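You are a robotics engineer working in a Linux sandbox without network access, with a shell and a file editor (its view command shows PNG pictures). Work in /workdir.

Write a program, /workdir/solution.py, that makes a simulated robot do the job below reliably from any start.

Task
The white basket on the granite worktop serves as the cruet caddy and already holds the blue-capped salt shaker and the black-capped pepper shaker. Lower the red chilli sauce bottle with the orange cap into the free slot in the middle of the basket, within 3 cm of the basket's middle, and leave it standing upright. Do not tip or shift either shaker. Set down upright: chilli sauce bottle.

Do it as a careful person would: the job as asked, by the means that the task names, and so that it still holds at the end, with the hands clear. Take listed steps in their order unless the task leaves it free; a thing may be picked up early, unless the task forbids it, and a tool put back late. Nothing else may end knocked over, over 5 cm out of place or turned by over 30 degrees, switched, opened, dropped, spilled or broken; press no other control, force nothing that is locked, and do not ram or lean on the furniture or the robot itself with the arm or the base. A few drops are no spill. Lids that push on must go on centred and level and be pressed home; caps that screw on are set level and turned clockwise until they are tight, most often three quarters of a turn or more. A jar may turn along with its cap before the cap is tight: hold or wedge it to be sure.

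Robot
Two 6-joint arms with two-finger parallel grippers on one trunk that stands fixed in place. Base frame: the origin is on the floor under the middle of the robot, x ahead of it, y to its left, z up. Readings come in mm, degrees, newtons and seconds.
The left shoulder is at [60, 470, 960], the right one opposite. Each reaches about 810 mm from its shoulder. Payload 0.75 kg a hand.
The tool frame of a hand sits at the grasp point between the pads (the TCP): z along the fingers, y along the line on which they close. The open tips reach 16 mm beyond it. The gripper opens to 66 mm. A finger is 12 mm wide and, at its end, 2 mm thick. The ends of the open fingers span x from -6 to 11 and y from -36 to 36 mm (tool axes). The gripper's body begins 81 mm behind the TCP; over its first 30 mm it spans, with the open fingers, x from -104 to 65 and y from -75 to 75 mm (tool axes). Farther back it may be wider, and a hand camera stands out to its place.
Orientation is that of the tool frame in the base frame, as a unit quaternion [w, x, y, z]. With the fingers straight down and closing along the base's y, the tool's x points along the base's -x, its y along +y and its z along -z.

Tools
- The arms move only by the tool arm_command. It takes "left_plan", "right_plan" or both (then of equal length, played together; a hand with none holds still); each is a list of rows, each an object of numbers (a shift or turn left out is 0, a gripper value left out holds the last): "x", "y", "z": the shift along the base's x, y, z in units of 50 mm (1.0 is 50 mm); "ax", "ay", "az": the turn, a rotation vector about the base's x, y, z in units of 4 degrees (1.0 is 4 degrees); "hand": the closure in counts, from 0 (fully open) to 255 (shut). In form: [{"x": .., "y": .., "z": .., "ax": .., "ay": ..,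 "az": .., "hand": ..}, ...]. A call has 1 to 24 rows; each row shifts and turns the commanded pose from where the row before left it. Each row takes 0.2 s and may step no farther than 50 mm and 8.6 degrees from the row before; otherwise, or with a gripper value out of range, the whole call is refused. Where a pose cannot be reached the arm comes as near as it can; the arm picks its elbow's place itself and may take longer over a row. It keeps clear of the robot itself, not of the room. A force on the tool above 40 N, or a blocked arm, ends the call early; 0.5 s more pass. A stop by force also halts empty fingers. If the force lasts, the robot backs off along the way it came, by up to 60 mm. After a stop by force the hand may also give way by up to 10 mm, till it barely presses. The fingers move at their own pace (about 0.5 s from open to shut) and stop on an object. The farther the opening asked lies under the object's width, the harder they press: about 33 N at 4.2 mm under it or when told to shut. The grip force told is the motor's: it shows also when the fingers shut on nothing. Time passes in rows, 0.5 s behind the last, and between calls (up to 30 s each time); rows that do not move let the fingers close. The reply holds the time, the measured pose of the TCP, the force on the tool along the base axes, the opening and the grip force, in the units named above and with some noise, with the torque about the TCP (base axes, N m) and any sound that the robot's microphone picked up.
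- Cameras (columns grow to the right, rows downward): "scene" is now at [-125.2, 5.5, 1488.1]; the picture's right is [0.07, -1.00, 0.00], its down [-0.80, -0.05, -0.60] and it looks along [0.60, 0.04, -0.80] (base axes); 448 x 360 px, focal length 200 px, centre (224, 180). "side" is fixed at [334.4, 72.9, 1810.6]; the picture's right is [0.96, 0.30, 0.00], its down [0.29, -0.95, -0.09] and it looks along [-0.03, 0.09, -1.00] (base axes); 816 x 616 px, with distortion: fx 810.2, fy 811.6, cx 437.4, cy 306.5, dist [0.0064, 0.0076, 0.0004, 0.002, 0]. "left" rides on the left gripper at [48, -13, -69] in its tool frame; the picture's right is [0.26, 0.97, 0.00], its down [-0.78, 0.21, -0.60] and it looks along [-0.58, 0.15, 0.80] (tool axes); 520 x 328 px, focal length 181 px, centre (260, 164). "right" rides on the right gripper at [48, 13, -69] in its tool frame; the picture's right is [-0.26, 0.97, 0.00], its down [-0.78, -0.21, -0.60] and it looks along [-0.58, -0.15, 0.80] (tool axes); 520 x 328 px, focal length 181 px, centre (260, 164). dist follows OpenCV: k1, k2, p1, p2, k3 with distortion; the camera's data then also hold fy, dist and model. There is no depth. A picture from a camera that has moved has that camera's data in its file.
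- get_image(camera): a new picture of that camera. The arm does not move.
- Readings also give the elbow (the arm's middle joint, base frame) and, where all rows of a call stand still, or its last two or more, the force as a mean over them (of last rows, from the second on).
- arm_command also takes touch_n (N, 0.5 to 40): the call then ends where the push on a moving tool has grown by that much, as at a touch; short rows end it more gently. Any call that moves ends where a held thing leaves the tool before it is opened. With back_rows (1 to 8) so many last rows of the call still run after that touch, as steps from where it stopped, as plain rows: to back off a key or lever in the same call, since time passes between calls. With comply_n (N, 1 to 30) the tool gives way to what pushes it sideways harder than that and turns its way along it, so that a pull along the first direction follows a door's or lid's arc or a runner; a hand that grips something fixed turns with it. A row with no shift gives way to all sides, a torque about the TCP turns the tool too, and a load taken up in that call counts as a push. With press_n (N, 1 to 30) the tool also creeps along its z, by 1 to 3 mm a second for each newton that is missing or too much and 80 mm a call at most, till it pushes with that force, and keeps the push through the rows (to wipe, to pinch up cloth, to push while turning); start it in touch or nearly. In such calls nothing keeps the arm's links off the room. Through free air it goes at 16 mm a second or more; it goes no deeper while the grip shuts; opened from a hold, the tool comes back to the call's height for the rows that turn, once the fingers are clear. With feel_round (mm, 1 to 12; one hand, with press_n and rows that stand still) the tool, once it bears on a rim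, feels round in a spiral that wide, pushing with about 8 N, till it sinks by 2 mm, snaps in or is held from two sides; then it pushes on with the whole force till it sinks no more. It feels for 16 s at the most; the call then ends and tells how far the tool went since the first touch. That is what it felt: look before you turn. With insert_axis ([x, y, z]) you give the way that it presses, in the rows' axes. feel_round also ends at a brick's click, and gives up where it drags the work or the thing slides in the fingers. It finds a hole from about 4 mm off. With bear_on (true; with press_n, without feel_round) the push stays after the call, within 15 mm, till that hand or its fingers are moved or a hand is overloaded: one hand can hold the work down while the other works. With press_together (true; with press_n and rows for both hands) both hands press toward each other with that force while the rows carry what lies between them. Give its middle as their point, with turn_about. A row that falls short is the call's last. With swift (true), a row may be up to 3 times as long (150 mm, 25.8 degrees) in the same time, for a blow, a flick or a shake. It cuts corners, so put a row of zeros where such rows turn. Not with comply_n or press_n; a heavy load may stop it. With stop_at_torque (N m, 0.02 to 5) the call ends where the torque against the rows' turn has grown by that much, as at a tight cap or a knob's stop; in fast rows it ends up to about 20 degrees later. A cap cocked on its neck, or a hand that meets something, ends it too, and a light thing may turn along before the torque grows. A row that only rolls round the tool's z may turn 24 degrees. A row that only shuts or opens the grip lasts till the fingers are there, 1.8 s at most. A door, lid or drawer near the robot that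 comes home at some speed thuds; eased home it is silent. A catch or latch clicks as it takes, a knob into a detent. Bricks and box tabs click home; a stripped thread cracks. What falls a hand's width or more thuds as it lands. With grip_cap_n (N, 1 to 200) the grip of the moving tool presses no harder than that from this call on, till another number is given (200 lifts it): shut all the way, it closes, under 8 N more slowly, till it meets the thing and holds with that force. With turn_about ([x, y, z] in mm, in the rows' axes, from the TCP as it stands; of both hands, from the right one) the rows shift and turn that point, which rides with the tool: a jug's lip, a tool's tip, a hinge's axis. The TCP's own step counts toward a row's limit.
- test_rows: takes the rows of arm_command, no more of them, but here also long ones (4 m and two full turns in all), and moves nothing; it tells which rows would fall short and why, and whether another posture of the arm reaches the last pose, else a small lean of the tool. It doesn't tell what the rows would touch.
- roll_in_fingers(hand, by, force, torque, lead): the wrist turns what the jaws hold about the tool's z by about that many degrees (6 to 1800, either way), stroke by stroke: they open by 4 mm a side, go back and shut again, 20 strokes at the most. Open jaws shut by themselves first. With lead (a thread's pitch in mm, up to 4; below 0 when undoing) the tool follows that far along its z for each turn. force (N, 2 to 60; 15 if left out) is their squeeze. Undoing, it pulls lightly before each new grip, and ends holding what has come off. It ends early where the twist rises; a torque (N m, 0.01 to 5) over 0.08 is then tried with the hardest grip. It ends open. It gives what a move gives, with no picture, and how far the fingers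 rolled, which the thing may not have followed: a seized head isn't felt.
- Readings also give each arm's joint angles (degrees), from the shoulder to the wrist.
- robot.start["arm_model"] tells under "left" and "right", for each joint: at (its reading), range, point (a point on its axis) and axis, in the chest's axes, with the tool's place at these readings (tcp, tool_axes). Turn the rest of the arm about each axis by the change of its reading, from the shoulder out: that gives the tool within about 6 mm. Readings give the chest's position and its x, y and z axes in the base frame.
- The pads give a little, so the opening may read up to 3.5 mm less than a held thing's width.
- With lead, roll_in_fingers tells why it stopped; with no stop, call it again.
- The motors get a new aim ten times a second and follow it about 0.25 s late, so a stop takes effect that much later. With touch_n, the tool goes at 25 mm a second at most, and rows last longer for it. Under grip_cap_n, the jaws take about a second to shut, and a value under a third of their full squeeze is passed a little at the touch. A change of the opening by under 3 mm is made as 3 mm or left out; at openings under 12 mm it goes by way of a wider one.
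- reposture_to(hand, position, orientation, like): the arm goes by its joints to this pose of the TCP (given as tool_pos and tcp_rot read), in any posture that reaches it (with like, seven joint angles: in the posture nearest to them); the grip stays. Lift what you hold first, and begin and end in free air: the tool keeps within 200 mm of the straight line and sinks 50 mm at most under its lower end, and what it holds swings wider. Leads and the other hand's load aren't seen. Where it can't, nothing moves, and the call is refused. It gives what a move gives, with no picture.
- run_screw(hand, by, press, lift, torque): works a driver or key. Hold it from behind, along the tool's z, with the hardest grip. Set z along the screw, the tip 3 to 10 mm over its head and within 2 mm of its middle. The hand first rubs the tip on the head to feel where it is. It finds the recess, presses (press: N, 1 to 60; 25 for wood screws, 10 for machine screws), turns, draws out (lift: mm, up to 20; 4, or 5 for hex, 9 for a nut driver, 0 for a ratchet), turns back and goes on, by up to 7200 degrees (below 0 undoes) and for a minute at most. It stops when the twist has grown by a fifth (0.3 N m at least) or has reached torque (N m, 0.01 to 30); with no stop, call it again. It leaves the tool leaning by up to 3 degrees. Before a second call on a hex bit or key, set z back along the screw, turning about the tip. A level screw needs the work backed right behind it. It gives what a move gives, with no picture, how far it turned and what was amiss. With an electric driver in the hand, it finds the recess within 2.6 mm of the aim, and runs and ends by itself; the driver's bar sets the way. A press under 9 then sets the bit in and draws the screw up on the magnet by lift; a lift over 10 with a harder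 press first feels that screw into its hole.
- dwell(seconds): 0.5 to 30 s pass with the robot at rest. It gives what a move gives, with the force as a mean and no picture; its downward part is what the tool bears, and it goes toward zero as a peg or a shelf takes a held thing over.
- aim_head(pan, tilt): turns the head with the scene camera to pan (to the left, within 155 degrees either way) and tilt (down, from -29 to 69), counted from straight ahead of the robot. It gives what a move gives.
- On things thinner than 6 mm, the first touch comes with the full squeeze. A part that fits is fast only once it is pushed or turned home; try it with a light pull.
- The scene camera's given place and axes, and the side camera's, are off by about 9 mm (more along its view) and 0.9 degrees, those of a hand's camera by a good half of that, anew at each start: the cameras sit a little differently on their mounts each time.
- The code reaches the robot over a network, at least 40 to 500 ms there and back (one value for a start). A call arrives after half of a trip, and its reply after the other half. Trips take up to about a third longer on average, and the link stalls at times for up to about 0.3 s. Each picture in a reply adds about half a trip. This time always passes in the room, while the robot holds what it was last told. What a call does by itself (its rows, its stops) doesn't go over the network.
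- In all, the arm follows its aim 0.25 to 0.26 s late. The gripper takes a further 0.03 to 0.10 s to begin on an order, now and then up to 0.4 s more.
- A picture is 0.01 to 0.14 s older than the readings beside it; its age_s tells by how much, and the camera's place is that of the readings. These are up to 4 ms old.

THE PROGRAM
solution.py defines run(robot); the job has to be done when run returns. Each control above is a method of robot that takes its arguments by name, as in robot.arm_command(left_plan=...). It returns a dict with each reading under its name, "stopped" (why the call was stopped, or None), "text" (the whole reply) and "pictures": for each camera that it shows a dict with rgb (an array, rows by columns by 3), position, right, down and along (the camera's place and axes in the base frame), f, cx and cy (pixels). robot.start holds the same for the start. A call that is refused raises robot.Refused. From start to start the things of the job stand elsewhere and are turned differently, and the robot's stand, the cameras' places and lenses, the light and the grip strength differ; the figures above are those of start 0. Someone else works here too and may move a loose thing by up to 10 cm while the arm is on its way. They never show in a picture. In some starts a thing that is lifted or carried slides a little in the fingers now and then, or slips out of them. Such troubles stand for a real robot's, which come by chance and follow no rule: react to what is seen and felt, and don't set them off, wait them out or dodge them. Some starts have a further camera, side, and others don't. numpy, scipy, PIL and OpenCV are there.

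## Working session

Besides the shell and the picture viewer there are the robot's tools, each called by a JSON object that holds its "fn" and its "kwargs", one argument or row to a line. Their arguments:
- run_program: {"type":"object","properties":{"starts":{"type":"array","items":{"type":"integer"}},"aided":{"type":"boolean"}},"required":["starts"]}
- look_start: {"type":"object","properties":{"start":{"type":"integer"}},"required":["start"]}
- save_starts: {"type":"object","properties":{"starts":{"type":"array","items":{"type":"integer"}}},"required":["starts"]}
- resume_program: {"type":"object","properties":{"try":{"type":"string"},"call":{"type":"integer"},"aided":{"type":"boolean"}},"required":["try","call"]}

Start 0 reads:
clock: 0.0
left_tool_pos: [309.9, 281.9, 1122.9]
left_tcp_rot: [-0.003, 0.001, 1.0, 0.002]
left_wrist_force: [-0.5, 0.2, -0.1]
left_torque: [0.0, 0.0, -0.01]
left_opening: 65.9
left_gripper_force: 0.0
left_joint angles: [37.0, -7.5, 0.0, 86.5, 0.0, 101.6, 36.9]
left_elbow: [76.1, 458.0, 1265.0]
right_tool_pos: [290.0, -13.9, 1078.5]
right_tcp_rot: [-0.003, -0.001, 1.0, -0.007]
right_wrist_force: [0.5, -0.7, 0.3]
right_torque: [-0.08, -0.01, -0.01]
right_opening: 65.9
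right_gripper_force: 0.1
right_joint angles: [63.3, 42.9, 0.0, 19.5, 0.0, 118.5, 63.2]
right_elbow: [172.1, -249.1, 1139.0]
chest position: [-0.1, 0.1, 959.8]
chest axes: [[1.0, -0.0002, 0.0], [0.0002, 1.0, 0.0], [0.0, 0.0, 1.0]]
head pan, tilt: [3.8, 52.9]
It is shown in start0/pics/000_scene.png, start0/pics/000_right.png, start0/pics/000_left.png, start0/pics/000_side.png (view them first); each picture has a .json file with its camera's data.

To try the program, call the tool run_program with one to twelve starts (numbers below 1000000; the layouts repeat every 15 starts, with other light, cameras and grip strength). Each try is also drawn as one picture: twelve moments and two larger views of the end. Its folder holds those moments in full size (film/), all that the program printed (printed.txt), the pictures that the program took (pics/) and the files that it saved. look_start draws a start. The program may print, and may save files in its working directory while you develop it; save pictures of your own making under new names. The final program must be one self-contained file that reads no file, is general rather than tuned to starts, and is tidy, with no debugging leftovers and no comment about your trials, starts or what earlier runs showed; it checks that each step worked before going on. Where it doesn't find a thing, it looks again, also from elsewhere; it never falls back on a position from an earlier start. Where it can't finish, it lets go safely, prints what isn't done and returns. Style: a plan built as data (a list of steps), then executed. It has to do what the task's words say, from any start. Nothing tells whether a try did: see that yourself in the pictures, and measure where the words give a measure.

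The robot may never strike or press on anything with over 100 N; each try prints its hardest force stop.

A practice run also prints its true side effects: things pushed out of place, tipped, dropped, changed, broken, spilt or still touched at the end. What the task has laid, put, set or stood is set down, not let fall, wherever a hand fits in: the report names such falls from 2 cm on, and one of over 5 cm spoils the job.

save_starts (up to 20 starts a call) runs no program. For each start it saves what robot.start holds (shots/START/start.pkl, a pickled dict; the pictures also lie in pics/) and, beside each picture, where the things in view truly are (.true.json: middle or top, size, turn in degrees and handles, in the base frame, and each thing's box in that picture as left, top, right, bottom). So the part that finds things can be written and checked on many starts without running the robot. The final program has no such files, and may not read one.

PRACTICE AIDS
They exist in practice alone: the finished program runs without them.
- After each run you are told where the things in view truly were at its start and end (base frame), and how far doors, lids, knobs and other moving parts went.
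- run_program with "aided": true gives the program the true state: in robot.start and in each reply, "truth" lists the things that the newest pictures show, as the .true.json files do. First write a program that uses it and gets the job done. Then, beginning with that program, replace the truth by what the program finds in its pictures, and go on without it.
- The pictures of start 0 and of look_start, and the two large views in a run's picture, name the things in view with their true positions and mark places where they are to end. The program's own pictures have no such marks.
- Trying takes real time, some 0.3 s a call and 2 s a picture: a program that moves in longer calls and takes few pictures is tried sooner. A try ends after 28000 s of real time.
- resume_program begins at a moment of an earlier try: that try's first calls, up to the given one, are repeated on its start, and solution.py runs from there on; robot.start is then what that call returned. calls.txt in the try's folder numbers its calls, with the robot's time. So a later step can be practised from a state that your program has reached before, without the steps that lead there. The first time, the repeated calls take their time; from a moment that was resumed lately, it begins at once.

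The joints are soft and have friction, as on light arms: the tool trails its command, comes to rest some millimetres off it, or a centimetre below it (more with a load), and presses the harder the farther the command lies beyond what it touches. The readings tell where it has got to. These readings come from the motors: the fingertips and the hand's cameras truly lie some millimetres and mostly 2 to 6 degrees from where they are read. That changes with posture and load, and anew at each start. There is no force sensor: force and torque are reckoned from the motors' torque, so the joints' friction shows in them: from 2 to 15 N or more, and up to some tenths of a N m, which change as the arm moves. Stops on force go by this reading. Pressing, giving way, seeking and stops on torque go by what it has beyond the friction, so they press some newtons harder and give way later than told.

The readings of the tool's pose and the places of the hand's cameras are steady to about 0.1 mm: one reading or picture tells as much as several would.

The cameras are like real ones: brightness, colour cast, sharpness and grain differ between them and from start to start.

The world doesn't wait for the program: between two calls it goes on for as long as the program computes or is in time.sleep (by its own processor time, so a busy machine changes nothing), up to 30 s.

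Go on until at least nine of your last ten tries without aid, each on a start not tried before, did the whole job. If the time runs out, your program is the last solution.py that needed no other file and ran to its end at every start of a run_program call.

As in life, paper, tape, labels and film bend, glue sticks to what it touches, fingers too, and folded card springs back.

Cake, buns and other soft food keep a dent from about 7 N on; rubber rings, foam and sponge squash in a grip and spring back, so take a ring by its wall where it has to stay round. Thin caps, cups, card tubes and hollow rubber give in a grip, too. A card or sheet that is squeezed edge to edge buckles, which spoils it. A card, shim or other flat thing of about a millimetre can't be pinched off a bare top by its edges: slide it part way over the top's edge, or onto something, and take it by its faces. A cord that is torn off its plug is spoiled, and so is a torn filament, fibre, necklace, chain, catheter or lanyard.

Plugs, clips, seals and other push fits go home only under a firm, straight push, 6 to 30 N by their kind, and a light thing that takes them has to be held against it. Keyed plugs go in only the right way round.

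```bash
cd /workdir; ls -la . start0 start0/pics; for f in start0/pics/*.json; do echo $f; cat $f; echo; done; nproc; free -g; python3 -c "import numpy, scipy, cv2, PIL; print(numpy.__version__, scipy.__version__, cv2.__version__, PIL.__version__)"; python3 --version
```

```text
.:
total 16
drwxr-xr-x  4 agent agent 4096 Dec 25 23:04 .
drwxr-xr-x 22 root  root  4096 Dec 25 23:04 ..
drwxr-xr-x  2 agent agent 4096 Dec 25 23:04 pics
drwxr-xr-x  3 agent agent 4096 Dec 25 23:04 start0

start0:
total 12
drwxr-xr-x 3 agent agent 4096 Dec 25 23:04 .
drwxr-xr-x 4 agent agent 4096 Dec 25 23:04 ..
drwxr-xr-x 2 agent agent 4096 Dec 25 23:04 pics

start0/pics:
total 1564
drwxr-xr-x 2 agent agent   4096 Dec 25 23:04 .
drwxr-xr-x 3 agent agent   4096 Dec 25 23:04 ..
-rw-r--r-- 1 agent agent    194 Jan  1  1970 000_left.json
-rw-r--r-- 1 agent agent 282388 Jan  1  1970 000_left.png
-rw-r--r-- 1 agent agent    196 Jan  1  1970 000_right.json
-rw-r--r-- 1 agent agent 292026 Jan  1  1970 000_right.png
-rw-r--r-- 1 agent agent    195 Jan  1  1970 000_scene.json
-rw-r--r-- 1 agent agent 257445 Jan  1  1970 000_scene.png
-rw-r--r-- 1 agent agent    269 Jan  1  1970 000_side.json
-rw-r--r-- 1 agent agent 739794 Jan  1  1970 000_side.png
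start0/pics/000_left.json
{"position": [262.9, 269.4, 1192.9], "right": [-0.2538, 0.9673, 0.0071], "down": [0.7806, 0.2004, 0.592], "along": [0.5712, 0.1558, -0.8059], "f": 181.3, "cx": 260.0, "cy": 164.0, "age_s": 0.03}
start0/pics/000_right.json
{"position": [243.0, -0.7, 1147.8], "right": [0.2555, 0.9667, -0.0146], "down": [0.7802, -0.1972, 0.5936], "along": [0.571, -0.1631, -0.8046], "f": 181.3, "cx": 260.0, "cy": 164.0, "age_s": 0.037}
start0/pics/000_scene.json
{"position": [-125.2, 5.5, 1488.1], "right": [0.0667, -0.9978, 0.0], "down": [-0.7959, -0.0532, -0.6031], "along": [0.6017, 0.0402, -0.7977], "f": 200.3, "cx": 224.0, "cy": 180.0, "age_s": 0.035}
start0/pics/000_side.json
{"position": [334.4, 72.9, 1810.6], "right": [0.9554, 0.2953, 0.0], "down": [0.294, -0.9512, -0.0938], "along": [-0.0277, 0.0897, -0.9956], "f": 810.2, "cx": 437.4, "cy": 306.5, "fy": 811.6, "dist": [0.0064, 0.0076, 0.0004, 0.002, 0], "model": "radial", "age_s": 0.037}
2
               total        used        free      shared  buff/cache   available
Mem:               3           0           3           0           0           3
Swap:              0           0           0
2.3.5 1.16.1 4.12.0 12.3.0
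Python 3.13.15
```

View /workdir/start0/pics/000_scene.png

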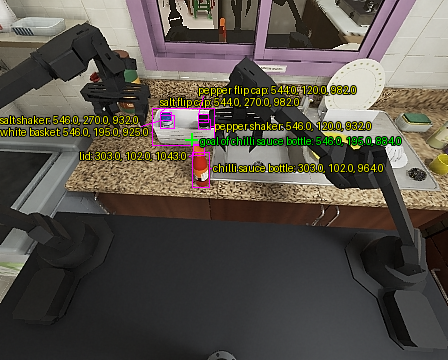

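View /workdir/start0/pics/000_right.png

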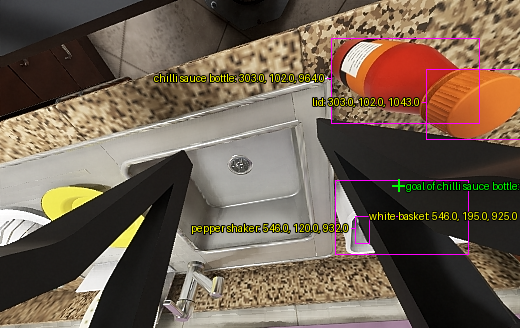

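View /workdir/start0/pics/000_left.png

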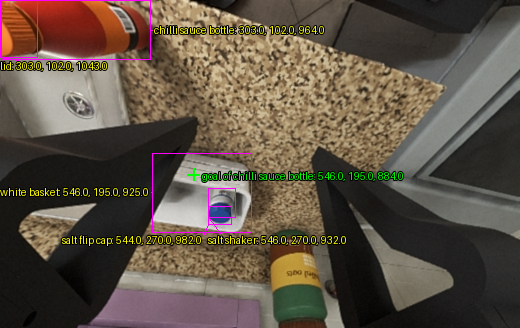

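View /workdir/start0/pics/000_side.png

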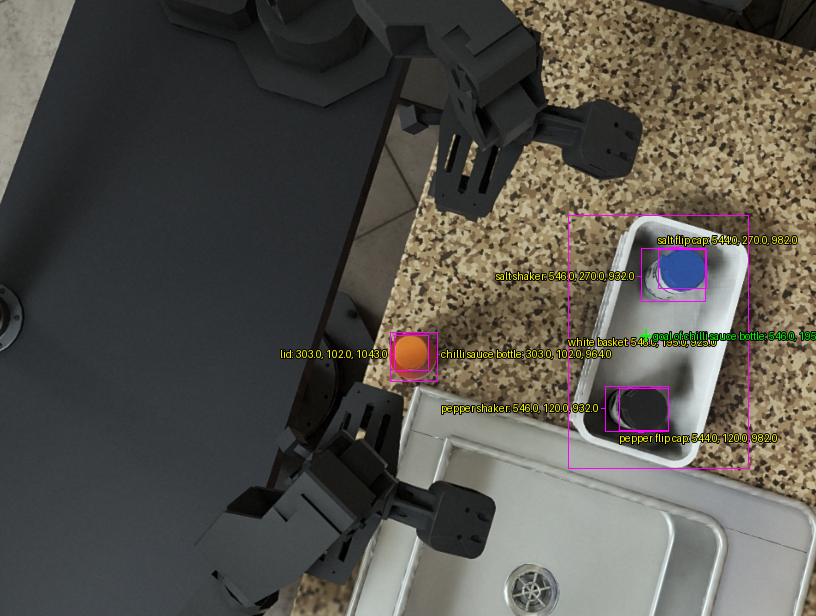

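{"fn": "save_starts", "kwargs": {
  "starts": [0,1,2,3,4,5,6,7,8,9,10,11,12,13,14,15,16,17,18,19]
}}

```text
shots/0: start.pkl, pics/000_scene.true.json, pics/000_right.true.json, pics/000_left.true.json, pics/000_side.true.json
shots/1: start.pkl, pics/000_scene.true.json, pics/000_right.true.json, pics/000_left.true.json, pics/000_side.true.json
shots/2: start.pkl, pics/000_scene.true.json, pics/000_right.true.json, pics/000_left.true.json, pics/000_side.true.json
shots/3: start.pkl, pics/000_scene.true.json, pics/000_right.true.json, pics/000_left.true.json, pics/000_side.true.json
shots/4: start.pkl, pics/000_scene.true.json, pics/000_right.true.json, pics/000_left.true.json, pics/000_side.true.json
shots/5: start.pkl, pics/000_scene.true.json, pics/000_right.true.json, pics/000_left.true.json, pics/000_side.true.json
shots/6: start.pkl, pics/000_scene.true.json, pics/000_right.true.json, pics/000_left.true.json, pics/000_side.true.json
shots/7: start.pkl, pics/000_scene.true.json, pics/000_right.true.json, pics/000_left.true.json, pics/000_side.true.json
shots/8: start.pkl, pics/000_scene.true.json, pics/000_right.true.json, pics/000_left.true.json, pics/000_side.true.json
shots/9: start.pkl, pics/000_scene.true.json, pics/000_right.true.json, pics/000_left.true.json, pics/000_side.true.json
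shots/10: start.pkl, pics/000_scene.true.json, pics/000_right.true.json, pics/000_left.true.json, pics/000_side.true.json
shots/11: start.pkl, pics/000_scene.true.json, pics/000_right.true.json, pics/000_left.true.json, pics/000_side.true.json
shots/12: start.pkl, pics/000_scene.true.json, pics/000_right.true.json, pics/000_left.true.json, pics/000_side.true.json
shots/13: start.pkl, pics/000_scene.true.json, pics/000_right.true.json, pics/000_left.true.json, pics/000_side.true.json
shots/14: start.pkl, pics/000_scene.true.json, pics/000_right.true.json, pics/000_left.true.json, pics/000_side.true.json
shots/15: start.pkl, pics/000_scene.true.json, pics/000_right.true.json, pics/000_left.true.json, pics/000_side.true.json
shots/16: start.pkl, pics/000_scene.true.json, pics/000_right.true.json, pics/000_left.true.json, pics/000_side.true.json
shots/17: start.pkl, pics/000_scene.true.json, pics/000_right.true.json, pics/000_left.true.json, pics/000_side.true.json
shots/18: start.pkl, pics/000_scene.true.json, pics/000_right.true.json, pics/000_left.true.json, pics/000_side.true.json
shots/19: start.pkl, pics/000_scene.true.json, pics/000_right.true.json, pics/000_left.true.json, pics/000_side.true.json
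```

```bash
cd /workdir; ls shots/0 shots/0/pics; cat shots/0/pics/000_scene.true.json; echo; python3 -c "
import pickle, numpy as np
s=pickle.load(open('shots/0/start.pkl','rb'))
for k,v in s.items():
    if k=='pictures':
        for c,p in v.items(): print(c,{a:(b if a!='rgb' else b.shape) for a,b in p.items()})
    else: print(k,':',v)
"
```

```text
shots/0:
pics
start.pkl

shots/0/pics:
000_left.json
000_left.png
000_left.true.json
000_right.json
000_right.png
000_right.true.json
000_scene.json
000_scene.png
000_scene.true.json
000_side.json
000_side.png
000_side.true.json
{"time_s": 0.0, "things": [{"name": "chilli sauce bottle", "centre": [303.0, 102.0, 964.0], "size": [48.0, 48.0, 168.0], "yaw": 86.0, "tilt": 0, "foot_top_z": [880.0, 1048.0], "box": [192, 152, 209, 187]}, {"name": "white basket", "top": [546.0, 195.0, 884.0], "size": [226.0, 106.0], "yaw": -90.0}, {"name": "salt shaker", "centre": [546.0, 270.0, 932.0], "size": [45.0, 45.0, 96.0], "yaw": -90.0, "tilt": 0, "foot_top_z": [884.0, 980.0], "box": [160, 115, 174, 128]}, {"name": "pepper shaker", "centre": [546.0, 120.0, 932.0], "size": [45.0, 45.0, 96.0], "yaw": -90.0, "tilt": 0, "foot_top_z": [884.0, 980.0], "box": [198, 119, 210, 129]}, {"name": "lid", "centre": [303.0, 102.0, 1043.0], "size": [32.0, 32.0, 16.0], "yaw": 86.0, "tilt": 0, "foot_top_z": [1035.0, 1051.0], "box": [193, 144, 204, 155]}, {"name": "salt flip cap", "centre": [544.0, 270.0, 982.0], "handles": [[521.0, 270.0, 982.0]], "moves": "turns", "axis": [0.0, 1.0, 0.0], "pivot": [567.0, 270.0, 982.0], "now": -0.0, "shut_open": [0.0, 125.0], "box": [160, 112, 171, 120]}, {"name": "pepper flip cap", "centre": [544.0, 120.0, 982.0], "handles": [[521.0, 120.0, 982.0]], "moves": "turns", "axis": [0.0, 1.0, 0.0], "pivot": [567.0, 120.0, 982.0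], "now": -0.0, "shut_open": [0.0, 125.0], "box": [198, 114, 208, 122]}, {"name": "white basket", "centre": [546.0, 195.0, 925.0], "size": [240.0, 120.0, 90.0], "yaw": -90.0, "tilt": 0, "foot_top_z": [880.0, 970.0], "box": [152, 108, 214, 145]}]}
stopped : None
text : clock: 0.0
left_tool_pos: [309.9, 281.9, 1122.9]
left_tcp_rot: [-0.003, 0.001, 1.0, 0.002]
left_wrist_force: [-0.5, 0.2, -0.1]
left_torque: [0.0, 0.0, -0.01]
left_opening: 65.9
left_gripper_force: 0.0
left_joint angles: [37.0, -7.5, 0.0, 86.5, 0.0, 101.6, 36.9]
left_elbow: [76.1, 458.0, 1265.0]
right_tool_pos: [290.0, -13.9, 1078.5]
right_tcp_rot: [-0.003, -0.001, 1.0, -0.007]
right_wrist_force: [0.5, -0.7, 0.3]
right_torque: [-0.08, -0.01, -0.01]
right_opening: 65.9
right_gripper_force: 0.1
right_joint angles: [63.3, 42.9, 0.0, 19.5, 0.0, 118.5, 63.2]
right_elbow: [172.1, -249.1, 1139.0]
chest position: [-0.1, 0.1, 959.8]
chest axes: [[1.0, -0.0002, 0.0], [0.0002, 1.0, 0.0], [0.0, 0.0, 1.0]]
head pan, tilt: [3.8, 52.9]
clock : 0.0
left_tool_pos : [309.9, 281.9, 1122.9]
left_tcp_rot : [-0.003, 0.001, 1.0, 0.002]
left_wrist_force : [-0.5, 0.2, -0.1]
left_torque : [0.0, 0.0, -0.01]
left_opening : 65.9
left_gripper_force : 0.0
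left_joint angles : [37.0, -7.5, 0.0, 86.5, 0.0, 101.6, 36.9]
left_elbow : [76.1, 458.0, 1265.0]
right_tool_pos : [290.0, -13.9, 1078.5]
right_tcp_rot : [-0.003, -0.001, 1.0, -0.007]
right_wrist_force : [0.5, -0.7, 0.3]
right_torque : [-0.08, -0.01, -0.01]
right_opening : 65.9
right_gripper_force : 0.1
right_joint angles : [63.3, 42.9, 0.0, 19.5, 0.0, 118.5, 63.2]
right_elbow : [172.1, -249.1, 1139.0]
chest position : [-0.1, 0.1, 959.8]
chest axes : [[1.0, -0.0002, 0.0], [0.0002, 1.0, 0.0], [0.0, 0.0, 1.0]]
head pan, tilt : [3.8, 52.9]
scene {'position': array([-125.2,    5.5, 1488.1]), 'right': array([ 0.0667, -0.9978,  0.    ]), 'down': array([-0.7959, -0.0532, -0.6031]), 'along': array([ 0.6017,  0.0402, -0.7977]), 'f': 200.3, 'cx': 224.0, 'cy': 180.0, 'age_s': 0.035, 'rgb': (360, 448, 3)}
right {'position': array([ 2.4300e+02, -7.0000e-01,  1.1478e+03]), 'right': array([ 0.2555,  0.9667, -0.0146]), 'down': array([ 0.7802, -0.1972,  0.5936]), 'along': array([ 0.571 , -0.1631, -0.8046]), 'f': 181.3, 'cx': 260.0, 'cy': 164.0, 'age_s': 0.037, 'rgb': (328, 520, 3)}
left {'position': array([ 262.9,  269.4, 1192.9]), 'right': array([-0.2538,  0.9673,  0.0071]), 'down': array([0.7806, 0.2004, 0.592 ]), 'along': array([ 0.5712,  0.1558, -0.8059]), 'f': 181.3, 'cx': 260.0, 'cy': 164.0, 'age_s': 0.03, 'rgb': (328, 520, 3)}
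side {'position': array([ 334.4,   72.9, 1810.6]), 'right': array([0.9554, 0.2953, 0.    ]), 'down': array([ 0.294 , -0.9512, -0.0938]), 'along': array([-0.0277,  0.0897, -0.9956]), 'f': 810.2, 'cx': 437.4, 'cy': 306.5, 'fy': 811.6, 'dist': array([0.0064, 0.0076, 0.0004, 0.002 , 0.    ]), 'model': 'radial', 'age_s': 0.037, 'rgb': (616, 816, 3)}
arm_model : {'left': {'at': [37.01, -7.49, 0.0, 86.46, -0.01, 101.55, 36.88], 'range': [[-175.0, 175.0], [-104.0, 70.0], [0.0, 0.0], [2.0, 178.0], [-175.0, 175.0], [-105.0, 126.0], [-175.0, 175.0]], 'point': [[60.0, 470.0, -48.0], [60.0, 470.0, 0.0], [60.0, 470.0, 0.0], [75.9, 458.0, 305.2], [232.7, 339.8, 343.5], [311.1, 280.8, 362.6], [310.3, 281.3, 257.9]], 'axis': [[0.0, 0.0, -1.0], [0.6019, 0.7986, 0.0], [0.0, 0.0, 0.0], [0.6019, 0.7986, 0.0], [-0.7838, 0.5908, -0.1913], [0.6019, 0.7986, 0.0002], [0.0072, -0.0056, 1.0]], 'slides': [False, False, False, False, False, False, False], 'tcp': [309.7, 281.9, 162.9], 'tool_axes': [[-1.0, 0.0014, 0.0064], [0.0015, 1.0, 0.0056], [-0.0064, 0.0056, -1.0]]}, 'right': {'at': [63.26, 42.93, 0.0, 19.45, 0.03, 118.48, 63.16], 'range': [[-175.0, 175.0], [-104.0, 70.0], [0.0, 0.0], [2.0, 178.0], [-175.0, 175.0], [-105.0, 126.0], [-175.0, 175.0]], 'point': [[60.0, -470.0, -48.1], [60.0, -470.0, 0.0], [60.0, -470.0, 0.0], [171.6, -248.6, 179.1], [251.3, -90.3, 271.8], [291.2, -11.2, 318.2], [290.4, -12.6, 213.4]], 'axis': [[0.0, 0.0, 1.0], [-0.8931, 0.4499, 0.0], [0.0, 0.0, 0.0], [-0.8931, 0.4499, 0.0], [0.3987, 0.7913, 0.4636], [-0.8932, 0.4497, 0.0005], [-0.0072, -0.0132, -0.9999]], 'slides': [False, False, False, False, False, False, False], 'tcp': [289.8, -13.8, 118.5], 'tool_axes': [[-1.0, -0.0011, 0.0064], [-0.0012, 0.9999, -0.0132], [-0.0064, -0.0132, -0.9999]]}}
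```

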